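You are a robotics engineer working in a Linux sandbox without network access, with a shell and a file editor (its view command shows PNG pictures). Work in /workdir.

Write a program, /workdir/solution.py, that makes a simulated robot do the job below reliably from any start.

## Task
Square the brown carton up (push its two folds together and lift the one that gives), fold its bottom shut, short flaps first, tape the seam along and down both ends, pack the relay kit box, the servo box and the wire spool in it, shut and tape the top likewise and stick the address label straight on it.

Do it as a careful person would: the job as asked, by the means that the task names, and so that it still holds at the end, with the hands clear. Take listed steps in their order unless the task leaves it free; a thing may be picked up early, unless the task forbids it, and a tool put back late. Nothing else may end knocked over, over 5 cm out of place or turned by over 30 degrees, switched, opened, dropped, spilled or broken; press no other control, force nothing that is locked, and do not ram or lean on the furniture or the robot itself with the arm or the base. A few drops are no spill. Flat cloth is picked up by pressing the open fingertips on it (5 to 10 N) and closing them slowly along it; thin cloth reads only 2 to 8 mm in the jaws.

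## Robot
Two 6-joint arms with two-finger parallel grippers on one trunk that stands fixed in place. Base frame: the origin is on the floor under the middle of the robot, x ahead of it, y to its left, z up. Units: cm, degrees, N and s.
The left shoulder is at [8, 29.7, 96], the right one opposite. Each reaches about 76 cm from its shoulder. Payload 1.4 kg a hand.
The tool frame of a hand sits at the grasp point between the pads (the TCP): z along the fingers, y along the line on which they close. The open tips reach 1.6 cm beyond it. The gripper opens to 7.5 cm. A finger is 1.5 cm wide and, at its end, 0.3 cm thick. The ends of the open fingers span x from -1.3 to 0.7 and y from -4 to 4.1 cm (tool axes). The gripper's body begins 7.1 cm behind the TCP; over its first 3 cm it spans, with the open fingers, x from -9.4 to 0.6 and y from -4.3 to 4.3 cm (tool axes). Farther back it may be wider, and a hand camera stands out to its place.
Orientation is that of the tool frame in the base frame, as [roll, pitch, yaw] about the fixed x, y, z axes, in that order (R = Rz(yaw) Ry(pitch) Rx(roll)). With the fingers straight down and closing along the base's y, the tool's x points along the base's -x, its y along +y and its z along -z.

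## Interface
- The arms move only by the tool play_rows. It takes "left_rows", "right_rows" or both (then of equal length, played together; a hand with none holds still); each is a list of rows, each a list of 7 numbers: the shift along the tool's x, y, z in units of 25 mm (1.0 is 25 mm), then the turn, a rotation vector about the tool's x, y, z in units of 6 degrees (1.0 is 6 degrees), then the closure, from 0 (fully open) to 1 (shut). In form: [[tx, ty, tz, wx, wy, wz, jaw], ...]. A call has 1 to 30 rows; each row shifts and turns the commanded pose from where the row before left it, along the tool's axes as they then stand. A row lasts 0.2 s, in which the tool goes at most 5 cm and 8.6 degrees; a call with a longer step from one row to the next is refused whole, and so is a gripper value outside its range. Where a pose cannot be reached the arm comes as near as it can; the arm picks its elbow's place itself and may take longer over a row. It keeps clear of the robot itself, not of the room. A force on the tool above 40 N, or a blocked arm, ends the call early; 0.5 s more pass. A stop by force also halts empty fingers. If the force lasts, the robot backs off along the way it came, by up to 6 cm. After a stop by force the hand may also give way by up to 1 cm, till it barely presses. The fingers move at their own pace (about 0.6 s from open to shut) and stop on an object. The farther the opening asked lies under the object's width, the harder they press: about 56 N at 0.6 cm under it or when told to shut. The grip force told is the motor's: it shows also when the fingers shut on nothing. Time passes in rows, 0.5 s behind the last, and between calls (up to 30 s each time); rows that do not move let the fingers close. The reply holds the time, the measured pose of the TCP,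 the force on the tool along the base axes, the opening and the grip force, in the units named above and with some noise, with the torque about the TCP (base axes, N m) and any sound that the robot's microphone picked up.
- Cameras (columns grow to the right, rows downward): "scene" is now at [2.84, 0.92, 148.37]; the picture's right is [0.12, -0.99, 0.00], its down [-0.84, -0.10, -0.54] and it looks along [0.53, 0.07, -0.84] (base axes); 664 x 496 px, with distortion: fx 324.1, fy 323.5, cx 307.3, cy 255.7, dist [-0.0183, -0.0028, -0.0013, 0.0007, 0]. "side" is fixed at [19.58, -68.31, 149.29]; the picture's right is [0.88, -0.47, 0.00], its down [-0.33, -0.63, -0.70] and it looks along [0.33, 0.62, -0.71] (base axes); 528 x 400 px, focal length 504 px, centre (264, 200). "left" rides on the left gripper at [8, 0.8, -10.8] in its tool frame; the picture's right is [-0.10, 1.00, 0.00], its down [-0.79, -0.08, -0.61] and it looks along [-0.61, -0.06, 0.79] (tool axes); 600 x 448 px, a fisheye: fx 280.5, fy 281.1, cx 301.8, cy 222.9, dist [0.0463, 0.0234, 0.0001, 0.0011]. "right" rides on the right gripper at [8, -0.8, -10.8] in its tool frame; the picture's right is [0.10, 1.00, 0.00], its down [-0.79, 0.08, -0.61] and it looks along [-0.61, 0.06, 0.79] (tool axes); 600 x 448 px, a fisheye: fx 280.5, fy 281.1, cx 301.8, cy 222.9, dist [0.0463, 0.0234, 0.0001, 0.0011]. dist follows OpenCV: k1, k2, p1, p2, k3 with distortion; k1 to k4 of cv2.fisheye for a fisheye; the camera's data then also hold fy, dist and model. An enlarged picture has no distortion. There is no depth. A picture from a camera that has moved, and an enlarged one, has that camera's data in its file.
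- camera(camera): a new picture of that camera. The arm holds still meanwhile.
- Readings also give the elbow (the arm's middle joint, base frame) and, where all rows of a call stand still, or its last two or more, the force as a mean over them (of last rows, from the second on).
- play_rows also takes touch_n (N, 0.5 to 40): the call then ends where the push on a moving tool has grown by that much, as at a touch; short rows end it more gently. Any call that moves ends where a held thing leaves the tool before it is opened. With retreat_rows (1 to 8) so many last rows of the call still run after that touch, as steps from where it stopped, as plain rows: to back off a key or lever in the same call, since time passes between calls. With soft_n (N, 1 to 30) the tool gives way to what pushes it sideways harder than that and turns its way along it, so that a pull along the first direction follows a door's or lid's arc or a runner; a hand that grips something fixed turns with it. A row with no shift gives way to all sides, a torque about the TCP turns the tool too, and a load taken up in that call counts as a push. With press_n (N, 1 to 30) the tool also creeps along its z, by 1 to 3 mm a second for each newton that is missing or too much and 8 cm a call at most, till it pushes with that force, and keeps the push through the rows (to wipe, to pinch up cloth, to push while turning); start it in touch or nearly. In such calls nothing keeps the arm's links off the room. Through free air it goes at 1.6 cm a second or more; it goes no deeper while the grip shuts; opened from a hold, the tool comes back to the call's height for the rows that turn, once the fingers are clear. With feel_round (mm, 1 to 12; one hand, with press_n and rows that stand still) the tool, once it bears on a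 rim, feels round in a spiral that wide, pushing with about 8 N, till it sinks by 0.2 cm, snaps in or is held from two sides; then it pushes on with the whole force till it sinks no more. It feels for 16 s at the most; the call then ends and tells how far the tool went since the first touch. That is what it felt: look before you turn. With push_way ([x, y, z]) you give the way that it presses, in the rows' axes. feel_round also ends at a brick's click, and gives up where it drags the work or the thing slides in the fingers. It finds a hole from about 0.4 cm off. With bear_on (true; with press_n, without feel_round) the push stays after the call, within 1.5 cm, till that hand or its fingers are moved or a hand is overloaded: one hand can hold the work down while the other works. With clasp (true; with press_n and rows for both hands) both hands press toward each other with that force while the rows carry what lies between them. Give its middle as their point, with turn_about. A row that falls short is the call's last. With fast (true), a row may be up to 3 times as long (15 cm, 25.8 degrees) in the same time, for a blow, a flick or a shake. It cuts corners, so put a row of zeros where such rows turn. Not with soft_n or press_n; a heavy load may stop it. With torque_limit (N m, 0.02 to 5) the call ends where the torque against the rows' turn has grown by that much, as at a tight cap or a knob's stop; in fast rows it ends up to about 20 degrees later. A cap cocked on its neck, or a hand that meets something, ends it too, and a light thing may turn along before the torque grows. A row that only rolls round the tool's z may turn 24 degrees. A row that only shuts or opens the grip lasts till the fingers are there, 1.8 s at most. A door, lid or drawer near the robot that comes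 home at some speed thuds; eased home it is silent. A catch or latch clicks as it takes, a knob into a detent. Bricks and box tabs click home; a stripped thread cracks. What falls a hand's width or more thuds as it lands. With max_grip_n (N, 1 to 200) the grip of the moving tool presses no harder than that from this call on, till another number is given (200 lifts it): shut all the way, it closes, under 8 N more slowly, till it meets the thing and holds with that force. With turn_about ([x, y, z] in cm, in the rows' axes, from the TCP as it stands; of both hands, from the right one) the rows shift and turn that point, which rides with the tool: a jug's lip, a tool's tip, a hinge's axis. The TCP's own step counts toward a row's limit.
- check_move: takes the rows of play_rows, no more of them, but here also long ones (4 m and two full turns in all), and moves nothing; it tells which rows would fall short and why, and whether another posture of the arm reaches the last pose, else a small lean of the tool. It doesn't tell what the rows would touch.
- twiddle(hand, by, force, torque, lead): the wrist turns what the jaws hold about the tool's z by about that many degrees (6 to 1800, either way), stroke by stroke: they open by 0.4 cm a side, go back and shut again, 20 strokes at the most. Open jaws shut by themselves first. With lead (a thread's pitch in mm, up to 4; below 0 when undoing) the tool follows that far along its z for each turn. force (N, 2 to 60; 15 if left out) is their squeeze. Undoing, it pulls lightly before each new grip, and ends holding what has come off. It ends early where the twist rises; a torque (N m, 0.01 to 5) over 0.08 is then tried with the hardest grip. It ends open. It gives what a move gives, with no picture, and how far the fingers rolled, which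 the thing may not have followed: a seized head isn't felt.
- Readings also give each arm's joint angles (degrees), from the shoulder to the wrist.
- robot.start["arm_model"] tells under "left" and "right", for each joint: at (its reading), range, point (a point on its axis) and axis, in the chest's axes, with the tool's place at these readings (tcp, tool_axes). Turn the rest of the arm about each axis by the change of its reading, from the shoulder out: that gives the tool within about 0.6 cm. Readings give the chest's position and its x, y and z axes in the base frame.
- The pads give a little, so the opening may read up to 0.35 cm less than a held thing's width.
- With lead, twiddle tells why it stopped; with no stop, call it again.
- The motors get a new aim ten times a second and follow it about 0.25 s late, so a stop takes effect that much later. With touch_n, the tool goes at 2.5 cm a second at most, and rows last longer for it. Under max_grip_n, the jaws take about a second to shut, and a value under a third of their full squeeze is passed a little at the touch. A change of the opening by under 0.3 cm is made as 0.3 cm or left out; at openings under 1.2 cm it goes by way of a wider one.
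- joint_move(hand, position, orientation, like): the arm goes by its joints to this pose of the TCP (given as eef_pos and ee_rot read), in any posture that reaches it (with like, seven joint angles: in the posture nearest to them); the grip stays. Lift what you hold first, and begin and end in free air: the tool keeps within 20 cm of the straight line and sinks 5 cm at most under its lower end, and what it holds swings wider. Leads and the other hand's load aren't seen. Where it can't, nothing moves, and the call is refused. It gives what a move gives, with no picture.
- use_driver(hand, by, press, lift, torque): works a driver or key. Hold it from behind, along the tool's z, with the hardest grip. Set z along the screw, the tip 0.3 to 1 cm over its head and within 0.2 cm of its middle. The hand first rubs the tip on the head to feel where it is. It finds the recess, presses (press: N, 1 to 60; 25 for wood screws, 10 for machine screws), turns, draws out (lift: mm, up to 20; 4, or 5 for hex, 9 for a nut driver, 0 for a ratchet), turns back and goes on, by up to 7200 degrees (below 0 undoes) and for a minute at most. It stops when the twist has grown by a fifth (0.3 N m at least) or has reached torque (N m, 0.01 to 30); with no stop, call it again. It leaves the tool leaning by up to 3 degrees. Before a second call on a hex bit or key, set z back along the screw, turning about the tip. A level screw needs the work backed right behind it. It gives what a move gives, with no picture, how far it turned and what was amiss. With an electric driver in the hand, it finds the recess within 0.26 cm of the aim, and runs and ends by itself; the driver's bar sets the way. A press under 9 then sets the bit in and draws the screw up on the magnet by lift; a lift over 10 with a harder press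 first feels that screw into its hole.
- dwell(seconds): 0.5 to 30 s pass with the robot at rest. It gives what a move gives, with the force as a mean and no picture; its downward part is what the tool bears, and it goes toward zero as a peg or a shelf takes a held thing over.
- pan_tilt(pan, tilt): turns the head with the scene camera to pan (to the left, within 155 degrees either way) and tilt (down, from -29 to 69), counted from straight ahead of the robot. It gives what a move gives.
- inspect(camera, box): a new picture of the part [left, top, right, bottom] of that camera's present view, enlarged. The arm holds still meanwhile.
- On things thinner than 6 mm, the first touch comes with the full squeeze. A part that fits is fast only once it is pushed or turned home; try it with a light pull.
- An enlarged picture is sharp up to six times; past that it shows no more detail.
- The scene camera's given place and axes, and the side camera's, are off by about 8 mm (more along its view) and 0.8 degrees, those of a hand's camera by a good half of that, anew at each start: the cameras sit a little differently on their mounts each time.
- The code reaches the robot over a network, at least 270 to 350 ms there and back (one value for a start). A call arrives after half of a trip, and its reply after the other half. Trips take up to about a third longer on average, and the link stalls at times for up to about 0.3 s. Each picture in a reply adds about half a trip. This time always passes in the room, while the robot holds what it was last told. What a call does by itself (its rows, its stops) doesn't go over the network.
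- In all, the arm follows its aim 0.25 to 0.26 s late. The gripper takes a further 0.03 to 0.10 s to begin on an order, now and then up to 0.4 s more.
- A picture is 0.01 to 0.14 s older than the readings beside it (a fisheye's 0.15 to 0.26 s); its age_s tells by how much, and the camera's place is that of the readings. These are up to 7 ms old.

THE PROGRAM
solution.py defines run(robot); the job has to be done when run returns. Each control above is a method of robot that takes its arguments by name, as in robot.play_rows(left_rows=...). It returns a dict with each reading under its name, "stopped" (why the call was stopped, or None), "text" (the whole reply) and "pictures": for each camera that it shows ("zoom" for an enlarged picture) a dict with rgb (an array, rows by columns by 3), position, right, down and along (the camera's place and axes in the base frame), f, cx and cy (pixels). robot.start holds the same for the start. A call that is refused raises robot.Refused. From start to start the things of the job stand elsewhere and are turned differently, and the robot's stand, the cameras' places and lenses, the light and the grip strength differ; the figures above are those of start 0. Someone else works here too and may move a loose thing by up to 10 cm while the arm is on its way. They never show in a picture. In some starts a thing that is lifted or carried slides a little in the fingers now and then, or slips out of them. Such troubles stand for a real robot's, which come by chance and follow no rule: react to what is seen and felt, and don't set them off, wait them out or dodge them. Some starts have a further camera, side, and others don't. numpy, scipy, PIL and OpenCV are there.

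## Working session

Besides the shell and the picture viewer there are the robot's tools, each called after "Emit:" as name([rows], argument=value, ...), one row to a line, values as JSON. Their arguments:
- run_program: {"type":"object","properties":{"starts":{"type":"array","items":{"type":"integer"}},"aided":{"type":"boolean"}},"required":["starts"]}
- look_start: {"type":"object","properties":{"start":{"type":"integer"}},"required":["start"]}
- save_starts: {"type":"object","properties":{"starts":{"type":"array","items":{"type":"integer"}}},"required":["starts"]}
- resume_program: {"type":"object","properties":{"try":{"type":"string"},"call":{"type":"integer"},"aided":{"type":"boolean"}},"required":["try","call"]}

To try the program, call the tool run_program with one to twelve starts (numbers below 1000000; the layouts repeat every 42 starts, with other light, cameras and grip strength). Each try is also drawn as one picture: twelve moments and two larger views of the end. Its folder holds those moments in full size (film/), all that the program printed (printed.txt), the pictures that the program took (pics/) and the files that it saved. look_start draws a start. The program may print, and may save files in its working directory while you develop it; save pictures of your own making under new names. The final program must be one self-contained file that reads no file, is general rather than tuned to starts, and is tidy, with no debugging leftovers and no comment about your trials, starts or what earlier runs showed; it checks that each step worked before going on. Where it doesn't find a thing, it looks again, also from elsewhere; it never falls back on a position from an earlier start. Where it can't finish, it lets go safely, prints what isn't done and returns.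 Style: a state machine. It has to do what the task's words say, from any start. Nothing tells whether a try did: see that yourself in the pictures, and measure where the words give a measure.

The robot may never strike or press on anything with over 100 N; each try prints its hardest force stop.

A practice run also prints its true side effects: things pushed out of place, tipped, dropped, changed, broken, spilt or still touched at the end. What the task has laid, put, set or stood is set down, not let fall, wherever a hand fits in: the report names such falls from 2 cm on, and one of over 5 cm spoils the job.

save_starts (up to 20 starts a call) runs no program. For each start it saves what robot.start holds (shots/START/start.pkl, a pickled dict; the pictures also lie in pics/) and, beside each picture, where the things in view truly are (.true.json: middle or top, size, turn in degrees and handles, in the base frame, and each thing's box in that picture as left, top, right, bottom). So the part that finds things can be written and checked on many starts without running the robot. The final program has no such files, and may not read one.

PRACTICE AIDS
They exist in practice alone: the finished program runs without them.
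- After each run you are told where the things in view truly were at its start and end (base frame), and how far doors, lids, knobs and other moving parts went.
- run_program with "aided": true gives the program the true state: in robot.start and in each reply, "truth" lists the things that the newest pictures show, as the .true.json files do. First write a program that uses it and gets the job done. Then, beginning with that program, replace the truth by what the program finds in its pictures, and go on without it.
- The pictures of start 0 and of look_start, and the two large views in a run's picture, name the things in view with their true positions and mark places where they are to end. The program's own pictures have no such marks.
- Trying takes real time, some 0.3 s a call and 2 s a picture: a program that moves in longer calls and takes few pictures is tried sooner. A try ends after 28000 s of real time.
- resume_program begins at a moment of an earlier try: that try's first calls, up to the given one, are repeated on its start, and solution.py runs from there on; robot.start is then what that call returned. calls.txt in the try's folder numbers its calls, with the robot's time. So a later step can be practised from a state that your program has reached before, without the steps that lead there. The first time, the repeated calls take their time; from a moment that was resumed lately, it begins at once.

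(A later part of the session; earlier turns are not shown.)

Emit:
run_program(starts=[1,2,3,5,6,10,18,13,15,20], aided=true)

```text
start 1: the program ran to its end; ended at 340 s after 144 calls; force stops 0; side effects: none; picture: runs/063_start1/film.png
truly, at the start (base frame, cm): relay kit box middle [48.1, 17.3, 75.5], turned -75.0 degrees; brown carton inside top [49.4, -6.6, 81.8], turned -108.0 degrees; servo box middle [38.6, 17.2, 75.7], turned 132.0 degrees; wire spool middle [33.8, 4.4, 75.6], turned 9.0 degrees; address label middle [60.1, 17.9, 81.5], turned -90.0 degrees; brown carton back bottom flap middle [40.6, -19.5, 75.1], turned to 0.0 degrees (shut 90.0, open 0.0); brown carton left bottom flap middle [46.4, -2.5, 74.8], turned to 0.0 degrees (shut 90.0, open 0.0); brown carton right bottom flap middle [40.1, -22.5, 74.4], turned to -0.0 degrees (shut 90.0, open 0.0); brown carton front bottom flap middle [45.2, -5.3, 74.2], turned to 0.0 degrees (shut 90.0, open 0.0); label feeder middle [62.7, 17.9, 77.7], turned -90.0 degrees; brown carton back wall middle [49.1, -22.2, 75.1], turned to 178.0 degrees (shut 90.0, open 0.0); brown carton left wall middle [54.5, -5.1, 74.8], turned to 2.0 degrees (shut 90.0, open 0.0); brown carton right wall middle [48.1, -25.1, 74.4], turned to 2.0 degrees (shut 90.0, open 0.0); brown carton back top flap middle [57.5, -25.0, 75.1], turned to 0.0 degrees (shut 90.0, open 0.0); brown carton left top flap middle [62.6, -7.7, 74.8], turned to 0.0 degrees (shut 90.0, open 0.0); brown carton front top flap middle [62.1, -10.7, 74.2], turned to 0.0 degrees (shut 90.0, open 0.0)
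truly, at the end (base frame, cm): brown carton middle [50.4, -4.6, 74.2], turned -93.0 degrees; relay kit box middle [48.1, 17.3, 75.5], turned -75.0 degrees; brown carton inside top [45.9, -4.3, 81.8], turned -93.0 degrees; servo box middle [38.6, 17.2, 75.7], turned 132.0 degrees; wire spool middle [33.8, 4.4, 75.6], turned 9.0 degrees; address label middle [60.2, 17.9, 81.5], turned -90.0 degrees
truly, parts that move: brown carton back bottom flap turns from 90 (shut) to 0 (open) degrees: 0 at the start, 0 to 0.3 on the way, 0.3 at the end; brown carton left bottom flap turns from 90 (shut) to 0 (open) degrees: 0 at the start, 0 to 0.1 on the way, 0.1 at the end; brown carton right bottom flap turns from 90 (shut) to 0 (open) degrees: -0 at the start, -0.1 to -0 on the way, -0 at the end; brown carton front bottom flap turns from 90 (shut) to 0 (open) degrees: 0 at the start, 0 to 0.2 on the way, 0.1 at the end; brown carton back wall turns from 90 (shut) to 0 (open) degrees: 178 at the start, 177.7 to 178 on the way, 178 at the end; brown carton left wall turns from 90 (shut) to 0 (open) degrees: 2 at the start, 2 to 2.4 on the way, 2 at the end; brown carton right wall turns from 90 (shut) to 0 (open) degrees: 2 at the start, 2 to 2.3 on the way, 2 at the end; brown carton back top flap turns from 90 (shut) to 0 (open) degrees: 0 at the start, 0 to 0.3 on the way, 0.3 at the end
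end square_up False ['square_up: the carton stayed flat', 'square_up: the carton stayed flat']

start 2: the program ran to its end; ended at 208 s after 87 calls; force stops 0; side effects: none; picture: runs/063_start2/film.png
truly, at the start (base frame, cm): relay kit box middle [45.8, 27.1, 75.5], turned 157.0 degrees; brown carton inside top [48.2, -7.6, 81.8], turned -94.0 degrees; servo box middle [40.5, 9.1, 75.7], turned -84.0 degrees; wire spool middle [53.3, 16.7, 75.6], turned 79.0 degrees; address label middle [70.3, 13.2, 81.5], turned -68.0 degrees; brown carton front bottom flap middle [43.8, -7.3, 74.2], turned to 0.0 degrees (shut 90.0, open 0.0); brown carton left bottom flap middle [44.4, -4.4, 74.8], turned to 0.0 degrees (shut 90.0, open 0.0); brown carton back bottom flap middle [42.8, -22.3, 75.1], turned to 0.0 degrees (shut 90.0, open 0.0); brown carton right bottom flap middle [43.0, -25.3, 74.4], turned to -0.0 degrees (shut 90.0, open 0.0); brown carton left wall middle [52.9, -4.9, 74.8], turned to 2.0 degrees (shut 90.0, open 0.0); brown carton back wall middle [51.6, -22.9, 75.1], turned to 178.0 degrees (shut 90.0, open 0.0); brown carton right wall middle [51.4, -25.9, 74.4], turned to 2.0 degrees (shut 90.0, open 0.0)
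truly, at the end (base frame, cm): brown carton middle [56.0, -8.1, 74.2], turned -86.0 degrees; relay kit box middle [45.8, 27.1, 75.5], turned 157.0 degrees; brown carton inside top [51.6, -8.4, 81.8], turned -86.0 degrees; servo box middle [40.4, 9.2, 75.7], turned -84.0 degrees; wire spool middle [53.3, 16.7, 75.6], turned 79.0 degrees; address label middle [70.3, 13.2, 81.5], turned -68.0 degrees
truly, parts that move: brown carton front bottom flap turns from 90 (shut) to 0 (open) degrees: 0 at the start, 0 to 0.2 on the way, 0.2 at the end; brown carton left bottom flap turns from 90 (shut) to 0 (open) degrees: 0 at the start, 0 to 0.1 on the way, 0.1 at the end; brown carton back bottom flap turns from 90 (shut) to 0 (open) degrees: 0 at the start, -0.5 to 0.1 on the way, -0.5 at the end; brown carton right bottom flap turns from 90 (shut) to 0 (open) degrees: -0 at the start, -0 to -0 on the way, -0 at the end; brown carton left wall turns from 90 (shut) to 0 (open) degrees: 2 at the start, 2 to 116.6 on the way, 57.9 at the end; brown carton back wall turns from 90 (shut) to 0 (open) degrees: 178 at the start, 63.4 to 178 on the way, 122.1 at the end; brown carton right wall turns from 90 (shut) to 0 (open) degrees: 2 at the start, 2 to 116.6 on the way, 57.9 at the end; brown carton left top flap turns from 90 (shut) to 0 (open) degrees: 0 at the start, 0 to 0 on the way, 0 at the end
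end stand_up False ['square_up: the carton stayed flat', 'stand_up: the flap was missed']

start 3: the program ran to its end; ended at 138 s after 74 calls; force stops 0; side effects: none; picture: runs/063_start3/film.png
truly, at the start (base frame, cm): brown carton middle [45.5, 3.5, 74.2], turned -97.0 degrees; relay kit box middle [53.6, 25.4, 75.5], turned -114.0 degrees; brown carton inside top [41.0, 4.0, 81.8], turned -97.0 degrees; servo box middle [43.3, 26.2, 75.7], turned 38.0 degrees; wire spool middle [65.6, 20.5, 75.6], turned 3.0 degrees; address label middle [64.7, 8.6, 81.5], turned -79.0 degrees; brown carton back bottom flap middle [34.9, -10.4, 75.1], turned to 0.0 degrees (shut 90.0, open 0.0); brown carton right bottom flap middle [35.0, -13.4, 74.4], turned to -0.0 degrees (shut 90.0, open 0.0); brown carton front bottom flap middle [36.6, 4.5, 74.2], turned to 0.0 degrees (shut 90.0, open 0.0); brown carton left bottom flap middle [37.4, 7.4, 74.8], turned to 0.0 degrees (shut 90.0, open 0.0); brown carton back wall middle [43.8, -11.4, 75.1], turned to 178.0 degrees (shut 90.0, open 0.0); brown carton right wall middle [43.4, -14.4, 74.4], turned to 2.0 degrees (shut 90.0, open 0.0); brown carton left wall middle [45.8, 6.5, 74.8], turned to 2.0 degrees (shut 90.0, open 0.0); brown carton back top flap middle [52.6, -12.4, 75.1], turned to 0.0 degrees (shut 90.0, open 0.0); brown carton right top flap middle [51.8, -15.4, 74.4], turned to -0.0 degrees (shut 90.0, open 0.0); brown carton front top flap middle [54.3, 2.5, 74.2], turned to 0.0 degrees (shut 90.0, open 0.0)
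truly, at the end (base frame, cm): brown carton middle [45.3, 6.1, 74.2], turned -96.0 degrees; relay kit box middle [53.6, 25.4, 75.5], turned -114.0 degrees; brown carton inside top [40.9, 6.6, 81.8], turned -96.0 degrees; servo box middle [43.3, 26.2, 75.7], turned 38.0 degrees; wire spool middle [65.6, 20.5, 75.6], turned 3.0 degrees; address label middle [64.7, 8.6, 81.5], turned -79.0 degrees
truly, parts that move: brown carton back bottom flap turns from 90 (shut) to 0 (open) degrees: 0 at the start, 0 to 0.2 on the way, 0.1 at the end; brown carton right bottom flap turns from 90 (shut) to 0 (open) degrees: -0 at the start, -0 to 0.3 on the way, 0.3 at the end; brown carton front bottom flap turns from 90 (shut) to 0 (open) degrees: 0 at the start, 0 to 0.9 on the way, 0.5 at the end; brown carton left bottom flap turns from 90 (shut) to 0 (open) degrees: 0 at the start, -0.8 to 0 on the way, -0.4 at the end; brown carton back wall turns from 90 (shut) to 0 (open) degrees: 178 at the start, 178 to 178 on the way, 178 at the end; brown carton right wall turns from 90 (shut) to 0 (open) degrees: 2 at the start, 2 to 2 on the way, 2 at the end; brown carton left wall turns from 90 (shut) to 0 (open) degrees: 2 at the start, 2 to 2 on the way, 2 at the end; brown carton back top flap turns from 90 (shut) to 0 (open) degrees: 0 at the start, 0 to 0.5 on the way, 0.5 at the end
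end square_up False ['square_up: the carton stayed flat', 'square_up: the carton stayed flat']

start 5: the program ran to its end; ended at 138 s after 72 calls; force stops 0; side effects: none; picture: runs/063_start5/film.png
truly, at the start (base frame, cm): brown carton middle [46.3, -11.7, 74.2], turned -82.0 degrees; relay kit box middle [52.6, 6.3, 75.5], turned -44.0 degrees; brown carton inside top [41.9, -12.3, 81.8], turned -82.0 degrees; servo box middle [38.4, 14.6, 75.7], turned 168.0 degrees; wire spool middle [55.4, 21.5, 75.6], turned 42.0 degrees; address label middle [65.9, 10.1, 81.5], turned -86.0 degrees; brown carton left bottom flap middle [37.5, -9.9, 74.8], turned to 0.0 degrees (shut 90.0, open 0.0); brown carton front bottom flap middle [37.6, -13.0, 74.2], turned to 0.0 degrees (shut 90.0, open 0.0); brown carton left wall middle [45.9, -8.7, 74.8], turned to 2.0 degrees (shut 90.0, open 0.0); brown carton back bottom flap middle [39.7, -27.8, 75.1], turned to 0.0 degrees (shut 90.0, open 0.0); brown carton right bottom flap middle [40.5, -30.7, 74.4], turned to -0.0 degrees (shut 90.0, open 0.0); brown carton back wall middle [48.5, -26.5, 75.1], turned to 178.0 degrees (shut 90.0, open 0.0); brown carton left top flap middle [54.3, -7.5, 74.8], turned to 0.0 degrees (shut 90.0, open 0.0); brown carton front top flap middle [55.1, -10.4, 74.2], turned to 0.0 degrees (shut 90.0, open 0.0); brown carton right wall middle [48.9, -29.6, 74.4], turned to 2.0 degrees (shut 90.0, open 0.0); brown carton back top flap middle [57.3, -25.3, 75.1], turned to 0.0 degrees (shut 90.0, open 0.0)
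truly, at the end (base frame, cm): brown carton middle [46.5, -8.9, 74.2], turned -83.0 degrees; relay kit box middle [52.4, 8.0, 75.5], turned -39.0 degrees; brown carton inside top [42.1, -9.5, 81.9], turned -83.0 degrees; servo box middle [38.4, 14.6, 75.7], turned 168.0 degrees; wire spool middle [55.4, 21.5, 75.6], turned 42.0 degrees; address label middle [65.9, 10.1, 81.5], turned -86.0 degrees
truly, parts that move: brown carton left bottom flap turns from 90 (shut) to 0 (open) degrees: 0 at the start, 0 to 0.1 on the way, 0.1 at the end; brown carton front bottom flap turns from 90 (shut) to 0 (open) degrees: 0 at the start, 0 to 0 on the way, -0 at the end; brown carton left wall turns from 90 (shut) to 0 (open) degrees: 2 at the start, 2 to 8.1 on the way, 2 at the end; brown carton back bottom flap turns from 90 (shut) to 0 (open) degrees: 0 at the start, 0 to 0.3 on the way, 0.3 at the end; brown carton right bottom flap turns from 90 (shut) to 0 (open) degrees: -0 at the start, -0.1 to -0 on the way, -0.1 at the end; brown carton back wall turns from 90 (shut) to 0 (open) degrees: 178 at the start, 171.9 to 178 on the way, 178 at the end; brown carton left top flap turns from 90 (shut) to 0 (open) degrees: 0 at the start, 0 to 0 on the way, 0 at the end; brown carton front top flap turns from 90 (shut) to 0 (open) degrees: 0 at the start, 0 to 0.4 on the way, 0.4 at the end
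end square_up False ['square_up: the carton stayed flat', 'square_up: the carton stayed flat']

start 6: the program ran to its end; ended at 274 s after 109 calls; force stops 0; side effects: none; picture: runs/063_start6/film.png
truly, at the start (base frame, cm): brown carton middle [39.8, -11.9, 74.2], turned -85.0 degrees; relay kit box middle [35.6, 9.4, 75.5], turned -119.0 degrees; brown carton inside top [35.4, -12.2, 81.8], turned -85.0 degrees; servo box middle [33.6, 20.0, 75.7], turned -40.0 degrees; wire spool middle [49.1, 29.8, 75.6], turned 53.0 degrees; address label middle [51.0, 12.8, 81.5], turned -74.0 degrees; brown carton left bottom flap middle [31.1, -9.6, 74.8], turned to 0.0 degrees (shut 90.0, open 0.0); brown carton front bottom flap middle [31.0, -12.6, 74.2], turned to 0.0 degrees (shut 90.0, open 0.0); brown carton left wall middle [39.6, -8.9, 74.8], turned to 2.0 degrees (shut 90.0, open 0.0); brown carton left top flap middle [48.0, -8.2, 74.8], turned to 0.0 degrees (shut 90.0, open 0.0); brown carton back bottom flap middle [32.2, -27.5, 75.1], turned to 0.0 degrees (shut 90.0, open 0.0); brown carton front top flap middle [48.7, -11.1, 74.2], turned to 0.0 degrees (shut 90.0, open 0.0); brown carton back wall middle [41.0, -26.8, 75.1], turned to 178.0 degrees (shut 90.0, open 0.0); label feeder middle [53.5, 13.5, 77.7], turned -74.0 degrees; brown carton back top flap middle [49.9, -26.1, 75.1], turned to 0.0 degrees (shut 90.0, open 0.0); red tape gun middle [44.3, -43.6, 76.9], turned -8.0 degrees
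truly, at the end (base frame, cm): brown carton middle [27.4, -13.6, 86.6], turned -113.0 degrees; relay kit box middle [35.6, 9.4, 75.5], turned -119.0 degrees; brown carton inside top [34.4, -16.6, 91.1], turned -113.0 degrees; servo box middle [33.6, 20.0, 75.7], turned -40.0 degrees; wire spool middle [49.1, 29.8, 75.6], turned 53.0 degrees; address label middle [51.0, 12.8, 81.5], turned -74.0 degrees
truly, parts that move: brown carton left bottom flap turns from 90 (shut) to 0 (open) degrees: 0 at the start, -1.2 to 1.8 on the way, -1.2 at the end; brown carton front bottom flap turns from 90 (shut) to 0 (open) degrees: 0 at the start, -0.1 to 0.9 on the way, -0.1 at the end; brown carton left wall turns from 90 (shut) to 0 (open) degrees: 2 at the start, 2 to 135 on the way, 92.6 at the end; brown carton left top flap turns from 90 (shut) to 0 (open) degrees: 0 at the start, -1.6 to 0 on the way, -1.2 at the end; brown carton back bottom flap turns from 90 (shut) to 0 (open) degrees: 0 at the start, -30.2 to 9.8 on the way, -0.4 at the end; brown carton front top flap turns from 90 (shut) to 0 (open) degrees: 0 at the start, -0.6 to 4 on the way, 0.8 at the end; brown carton back wall turns from 90 (shut) to 0 (open) degrees: 178 at the start, 45 to 178 on the way, 87.4 at the end; brown carton back top flap turns from 90 (shut) to 0 (open) degrees: 0 at the start, 0 to 6.4 on the way, 1.3 at the end
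end fold_short False ['square_up: the carton stayed flat']

start 10: the program ran to its end; ended at 226 s after 84 calls; force stops 0; side effects: none; picture: runs/063_start10/film.png
truly, at the start (base frame, cm): brown carton middle [37.9, -4.9, 74.2], turned -85.0 degrees; relay kit box middle [44.9, 36.7, 75.5], turned 142.0 degrees; brown carton inside top [33.5, -5.2, 81.8], turned -85.0 degrees; servo box middle [36.4, 17.6, 75.7], turned 147.0 degrees; wire spool middle [47.2, 18.3, 75.6], turned 147.0 degrees; address label middle [56.6, 14.5, 81.5], turned -99.0 degrees; brown carton left bottom flap middle [29.2, -2.6, 74.8], turned to 0.0 degrees (shut 90.0, open 0.0); brown carton front bottom flap middle [29.1, -5.6, 74.2], turned to 0.0 degrees (shut 90.0, open 0.0); brown carton left wall middle [37.7, -1.9, 74.8], turned to 2.0 degrees (shut 90.0, open 0.0); brown carton back bottom flap middle [30.4, -20.6, 75.1], turned to 0.0 degrees (shut 90.0, open 0.0); brown carton back wall middle [39.2, -19.8, 75.1], turned to 178.0 degrees (shut 90.0, open 0.0); brown carton right bottom flap middle [31.0, -23.5, 74.4], turned to -0.0 degrees (shut 90.0, open 0.0); brown carton left top flap middle [46.1, -1.1, 74.8], turned to 0.0 degrees (shut 90.0, open 0.0); brown carton front top flap middle [46.8, -4.1, 74.2], turned to 0.0 degrees (shut 90.0, open 0.0); brown carton right wall middle [39.5, -22.8, 74.4], turned to 2.0 degrees (shut 90.0, open 0.0); label feeder middle [59.2, 14.1, 77.7], turned -99.0 degrees
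truly, at the end (base frame, cm): brown carton middle [30.5, -2.4, 86.6], turned -95.0 degrees; relay kit box middle [44.9, 36.7, 75.5], turned 142.0 degrees; brown carton inside top [38.2, -3.1, 91.1], turned -95.0 degrees; servo box middle [36.4, 17.6, 75.7], turned 147.0 degrees; wire spool middle [47.2, 18.3, 75.6], turned 147.0 degrees; address label middle [56.6, 14.5, 81.5], turned -99.0 degrees
truly, parts that move: brown carton left bottom flap turns from 90 (shut) to 0 (open) degrees: 0 at the start, 0 to 2.8 on the way, 1.3 at the end; brown carton front bottom flap turns from 90 (shut) to 0 (open) degrees: 0 at the start, 0 to 0.1 on the way, 0 at the end; brown carton left wall turns from 90 (shut) to 0 (open) degrees: 2 at the start, 2 to 134.1 on the way, 88.1 at the end; brown carton back bottom flap turns from 90 (shut) to 0 (open) degrees: 0 at the start, -13.7 to 0.2 on the way, -0.8 at the end; brown carton back wall turns from 90 (shut) to 0 (open) degrees: 178 at the start, 46 to 178 on the way, 91.9 at the end; brown carton right bottom flap turns from 90 (shut) to 0 (open) degrees: -0 at the start, -3.8 to -0 on the way, -1.2 at the end; brown carton left top flap turns from 90 (shut) to 0 (open) degrees: 0 at the start, -0.1 to 0.6 on the way, 0.3 at the end; brown carton front top flap turns from 90 (shut) to 0 (open) degrees: 0 at the start, 0 to 1.9 on the way, 1.5 at the end
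end fold_short False ['stand_up: the flap was missed']

start 18: the program ran to its end; ended at 30 s after 16 calls; force stops 0; side effects: none; picture: runs/063_start18/film.png
truly, at the start (base frame, cm): brown carton middle [31.5, -7.1, 74.2], turned -93.0 degrees; relay kit box middle [36.6, 11.5, 75.5], turned -83.0 degrees; brown carton inside top [27.0, -6.8, 81.8], turned -93.0 degrees; servo box middle [26.7, 13.5, 75.7], turned 53.0 degrees; wire spool middle [48.7, 29.1, 75.6], turned -144.0 degrees; address label middle [50.6, 14.6, 81.5], turned -91.0 degrees; brown carton left bottom flap middle [23.1, -3.6, 74.8], turned to 0.0 degrees (shut 90.0, open 0.0); brown carton left wall middle [31.6, -4.1, 74.8], turned to 2.0 degrees (shut 90.0, open 0.0); brown carton front bottom flap middle [22.6, -6.6, 74.2], turned to 0.0 degrees (shut 90.0, open 0.0); label feeder middle [53.2, 14.6, 77.7], turned -91.0 degrees; brown carton left top flap middle [40.1, -4.5, 74.8], turned to 0.0 degrees (shut 90.0, open 0.0); brown carton front top flap middle [40.3, -7.6, 74.2], turned to 0.0 degrees (shut 90.0, open 0.0); brown carton back bottom flap middle [21.8, -21.6, 75.1], turned to 0.0 degrees (shut 90.0, open 0.0); brown carton back wall middle [30.6, -22.0, 75.1], turned to 178.0 degrees (shut 90.0, open 0.0); brown carton right bottom flap middle [22.0, -24.6, 74.4], turned to -0.0 degrees (shut 90.0, open 0.0); brown carton right wall middle [30.5, -25.1, 74.4], turned to 2.0 degrees (shut 90.0, open 0.0)
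truly, at the end (base frame, cm): brown carton middle [31.5, -7.1, 74.2], turned -93.0 degrees; relay kit box middle [36.6, 11.5, 75.5], turned -83.0 degrees; brown carton inside top [27.0, -6.8, 81.8], turned -93.0 degrees; servo box middle [26.7, 13.5, 75.7], turned 53.0 degrees; wire spool middle [48.7, 29.1, 75.6], turned -144.0 degrees; address label middle [50.6, 14.6, 81.5], turned -91.0 degrees
truly, parts that move: brown carton left bottom flap turns from 90 (shut) to 0 (open) degrees: 0 at the start, 0 to 0 on the way, 0 at the end; brown carton left wall turns from 90 (shut) to 0 (open) degrees: 2 at the start, 2 to 2 on the way, 2 at the end; brown carton front bottom flap turns from 90 (shut) to 0 (open) degrees: 0 at the start, 0 to 0 on the way, 0 at the end; brown carton left top flap turns from 90 (shut) to 0 (open) degrees: 0 at the start, 0 to 0 on the way, 0 at the end; brown carton front top flap turns from 90 (shut) to 0 (open) degrees: 0 at the start, 0 to 0 on the way, 0 at the end; brown carton back bottom flap turns from 90 (shut) to 0 (open) degrees: 0 at the start, 0 to 0 on the way, 0 at the end; brown carton back wall turns from 90 (shut) to 0 (open) degrees: 178 at the start, 178 to 178 on the way, 178 at the end; brown carton right bottom flap turns from 90 (shut) to 0 (open) degrees: -0 at the start, -0 to -0 on the way, -0 at the end
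end square_up False ['square_up: there is no room to square the carton up', 'square_up: there is no room to square the carton up']

start 13: the program ran to its end; ended at 700 s after 214 calls; force stops 0; side effects: none; picture: runs/063_start13/film.png
truly, at the start (base frame, cm): brown carton middle [39.5, -8.5, 74.2], turned -90.0 degrees; relay kit box middle [41.1, 7.5, 75.5], turned 4.0 degrees; brown carton inside top [35.0, -8.5, 81.8], turned -90.0 degrees; servo box middle [33.0, 30.2, 75.7], turned -107.0 degrees; wire spool middle [28.6, 5.9, 75.6], turned 111.0 degrees; address label middle [50.5, 12.5, 81.5], turned -90.0 degrees; brown carton front bottom flap middle [30.6, -8.5, 74.2], turned to 0.0 degrees (shut 90.0, open 0.0); brown carton left bottom flap middle [31.0, -5.5, 74.8], turned to 0.0 degrees (shut 90.0, open 0.0); brown carton back bottom flap middle [30.6, -23.5, 75.1], turned to 0.0 degrees (shut 90.0, open 0.0); brown carton left wall middle [39.5, -5.5, 74.8], turned to 2.0 degrees (shut 90.0, open 0.0); brown carton back wall middle [39.5, -23.5, 75.1], turned to 178.0 degrees (shut 90.0, open 0.0); brown carton right bottom flap middle [31.0, -26.5, 74.4], turned to -0.0 degrees (shut 90.0, open 0.0); brown carton right wall middle [39.5, -26.5, 74.4], turned to 2.0 degrees (shut 90.0, open 0.0); brown carton left top flap middle [48.0, -5.5, 74.8], turned to 0.0 degrees (shut 90.0, open 0.0); brown carton front top flap middle [48.4, -8.5, 74.2], turned to 0.0 degrees (shut 90.0, open 0.0); brown carton back top flap middle [48.4, -23.5, 75.1], turned to 0.0 degrees (shut 90.0, open 0.0)
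truly, at the end (base frame, cm): brown carton middle [38.9, -10.5, 74.2], turned -78.0 degrees; relay kit box middle [41.1, 7.5, 75.5], turned 4.0 degrees; brown carton inside top [34.6, -11.5, 81.8], turned -78.0 degrees; servo box middle [33.0, 30.2, 75.7], turned -107.0 degrees; wire spool middle [28.6, 5.9, 75.6], turned 111.0 degrees; address label middle [50.5, 12.5, 81.5], turned -90.0 degrees
truly, parts that move: brown carton front bottom flap turns from 90 (shut) to 0 (open) degrees: 0 at the start, 0 to 0.1 on the way, 0.1 at the end; brown carton left bottom flap turns from 90 (shut) to 0 (open) degrees: 0 at the start, 0 to 0 on the way, 0 at the end; brown carton back bottom flap turns from 90 (shut) to 0 (open) degrees: 0 at the start, 0 to 0 on the way, 0 at the end; brown carton left wall turns from 90 (shut) to 0 (open) degrees: 2 at the start, 2 to 2 on the way, 2 at the end; brown carton back wall turns from 90 (shut) to 0 (open) degrees: 178 at the start, 178 to 178 on the way, 178 at the end; brown carton right bottom flap turns from 90 (shut) to 0 (open) degrees: -0 at the start, -0 to -0 on the way, -0 at the end; brown carton right wall turns from 90 (shut) to 0 (open) degrees: 2 at the start, 2 to 2 on the way, 2 at the end; brown carton left top flap turns from 90 (shut) to 0 (open) degrees: 0 at the start, 0 to 0 on the way, 0 at the end
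end None False []

start 15: the program ran to its end; ended at 545 s after 176 calls; force stops 0; side effects: none; picture: runs/063_start15/film.png
truly, at the start (base frame, cm): brown carton middle [41.9, -6.5, 74.2], turned -83.0 degrees; relay kit box middle [50.0, 29.3, 75.5], turned 60.0 degrees; brown carton inside top [37.4, -7.0, 81.8], turned -83.0 degrees; servo box middle [37.2, 36.9, 75.7], turned 160.0 degrees; wire spool middle [26.5, 24.0, 75.6], turned 99.0 degrees; address label middle [40.9, 15.6, 81.5], turned -81.0 degrees; label feeder middle [43.5, 16.0, 77.7], turned -81.0 degrees; brown carton left bottom flap middle [33.1, -4.5, 74.8], turned to 0.0 degrees (shut 90.0, open 0.0); brown carton front bottom flap middle [33.0, -7.5, 74.2], turned to 0.0 degrees (shut 90.0, open 0.0); brown carton left wall middle [41.5, -3.5, 74.8], turned to 2.0 degrees (shut 90.0, open 0.0); brown carton back bottom flap middle [34.8, -22.4, 75.1], turned to 0.0 degrees (shut 90.0, open 0.0); brown carton right bottom flap middle [35.5, -25.4, 74.4], turned to -0.0 degrees (shut 90.0, open 0.0); brown carton left top flap middle [49.9, -2.5, 74.8], turned to 0.0 degrees (shut 90.0, open 0.0); brown carton back wall middle [43.6, -21.4, 75.1], turned to 178.0 degrees (shut 90.0, open 0.0); brown carton front top flap middle [50.7, -5.4, 74.2], turned to 0.0 degrees (shut 90.0, open 0.0); brown carton right wall middle [44.0, -24.4, 74.4], turned to 2.0 degrees (shut 90.0, open 0.0)
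truly, at the end (base frame, cm): brown carton middle [30.2, -6.3, 86.6], turned -98.0 degrees; relay kit box middle [50.0, 29.3, 75.5], turned 60.0 degrees; brown carton inside top [37.8, -7.4, 91.1], turned -98.0 degrees; servo box middle [37.2, 36.9, 75.7], turned 160.0 degrees; wire spool middle [26.5, 24.0, 75.6], turned 99.0 degrees; address label middle [40.9, 15.6, 81.5], turned -81.0 degrees
truly, parts that move: brown carton left bottom flap turns from 90 (shut) to 0 (open) degrees: 0 at the start, 0 to 4.2 on the way, 1.5 at the end; brown carton front bottom flap turns from 90 (shut) to 0 (open) degrees: 0 at the start, 0 to 0.1 on the way, 0.1 at the end; brown carton left wall turns from 90 (shut) to 0 (open) degrees: 2 at the start, 2 to 135 on the way, 91.2 at the end; brown carton back bottom flap turns from 90 (shut) to 0 (open) degrees: 0 at the start, -25.3 to 7.8 on the way, -1.6 at the end; brown carton right bottom flap turns from 90 (shut) to 0 (open) degrees: -0 at the start, -2.1 to 1.2 on the way, 0.5 at the end; brown carton left top flap turns from 90 (shut) to 0 (open) degrees: 0 at the start, -1.3 to 0 on the way, -1.3 at the end; brown carton back wall turns from 90 (shut) to 0 (open) degrees: 178 at the start, 45 to 178 on the way, 88.8 at the end; brown carton front top flap turns from 90 (shut) to 0 (open) degrees: 0 at the start, 0 to 5 on the way, 1.2 at the end
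end fold_short False []

start 20: the program ran to its end; ended at 33 s after 21 calls; force stops 0; side effects: none; picture: runs/063_start20/film.png
truly, at the start (base frame, cm): brown carton middle [34.6, -6.0, 74.2], turned -74.0 degrees; relay kit box middle [27.1, 20.3, 75.5], turned -44.0 degrees; brown carton inside top [30.3, -7.3, 81.8], turned -74.0 degrees; servo box middle [30.9, 10.4, 75.7], turned 23.0 degrees; wire spool middle [21.3, 8.2, 75.6], turned -27.0 degrees; address label middle [43.4, 16.2, 81.5], turned -85.0 degrees; brown carton left wall middle [33.7, -3.1, 74.8], turned to 2.0 degrees (shut 90.0, open 0.0); brown carton left bottom flap middle [25.6, -5.5, 74.8], turned to 0.0 degrees (shut 90.0, open 0.0); brown carton front bottom flap middle [26.0, -8.5, 74.2], turned to 0.0 degrees (shut 90.0, open 0.0); label feeder middle [46.0, 16.4, 77.7], turned -85.0 degrees; brown carton left top flap middle [41.9, -0.8, 74.8], turned to 0.0 degrees (shut 90.0, open 0.0); brown carton front top flap middle [43.1, -3.6, 74.2], turned to 0.0 degrees (shut 90.0, open 0.0); brown carton back wall middle [38.7, -20.4, 75.1], turned to 178.0 degrees (shut 90.0, open 0.0); brown carton back bottom flap middle [30.2, -22.9, 75.1], turned to 0.0 degrees (shut 90.0, open 0.0); brown carton right wall middle [39.6, -23.3, 74.4], turned to 2.0 degrees (shut 90.0, open 0.0); brown carton right bottom flap middle [31.4, -25.7, 74.4], turned to -0.0 degrees (shut 90.0, open 0.0)
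truly, at the end (base frame, cm): brown carton middle [34.6, -6.0, 74.2], turned -74.0 degrees; relay kit box middle [27.1, 20.3, 75.5], turned -44.0 degrees; brown carton inside top [30.3, -7.3, 81.8], turned -74.0 degrees; servo box middle [30.9, 10.4, 75.7], turned 23.0 degrees; wire spool middle [21.3, 8.2, 75.6], turned -27.0 degrees; address label middle [43.4, 16.2, 81.5], turned -85.0 degrees
truly, parts that move: brown carton left wall turns from 90 (shut) to 0 (open) degrees: 2 at the start, 2 to 2 on the way, 2 at the end; brown carton left bottom flap turns from 90 (shut) to 0 (open) degrees: 0 at the start, 0 to 0 on the way, 0 at the end; brown carton front bottom flap turns from 90 (shut) to 0 (open) degrees: 0 at the start, 0 to 0 on the way, 0 at the end; brown carton left top flap turns from 90 (shut) to 0 (open) degrees: 0 at the start, 0 to 0 on the way, 0 at the end; brown carton front top flap turns from 90 (shut) to 0 (open) degrees: 0 at the start, 0 to 0 on the way, 0 at the end; brown carton back wall turns from 90 (shut) to 0 (open) degrees: 178 at the start, 178 to 178 on the way, 178 at the end; brown carton back bottom flap turns from 90 (shut) to 0 (open) degrees: 0 at the start, 0 to 0 on the way, 0 at the end; brown carton right wall turns from 90 (shut) to 0 (open) degrees: 2 at the start, 2 to 2 on the way, 2 at the end
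end survey False ['survey: the wire spool is not to be seen', 'survey: the wire spool is not to be seen']
```

```bash
cd /workdir; ls runs | tail -15; wc -l src/*
```

```text
061_start4
061_start5
061_start6
061_start8
062_start11
063_start1
063_start10
063_start13
063_start15
063_start18
063_start2
063_start20
063_start3
063_start5
063_start6
   128 src/a_geom.py
   115 src/b_arm.py
   184 src/c_motion.py
   161 src/d_shot.py
    95 src/e_carton.py
   149 src/e_fit.py
   136 src/e_things.py
    39 src/f_calibrate.py
   106 src/g_room.py
   220 src/h_plans.py
   229 src/h_tools.py
    36 src/i_eyes.py
   303 src/j_worker.py
   367 src/k_job.py
    42 src/l_run.py
  2310 total
```

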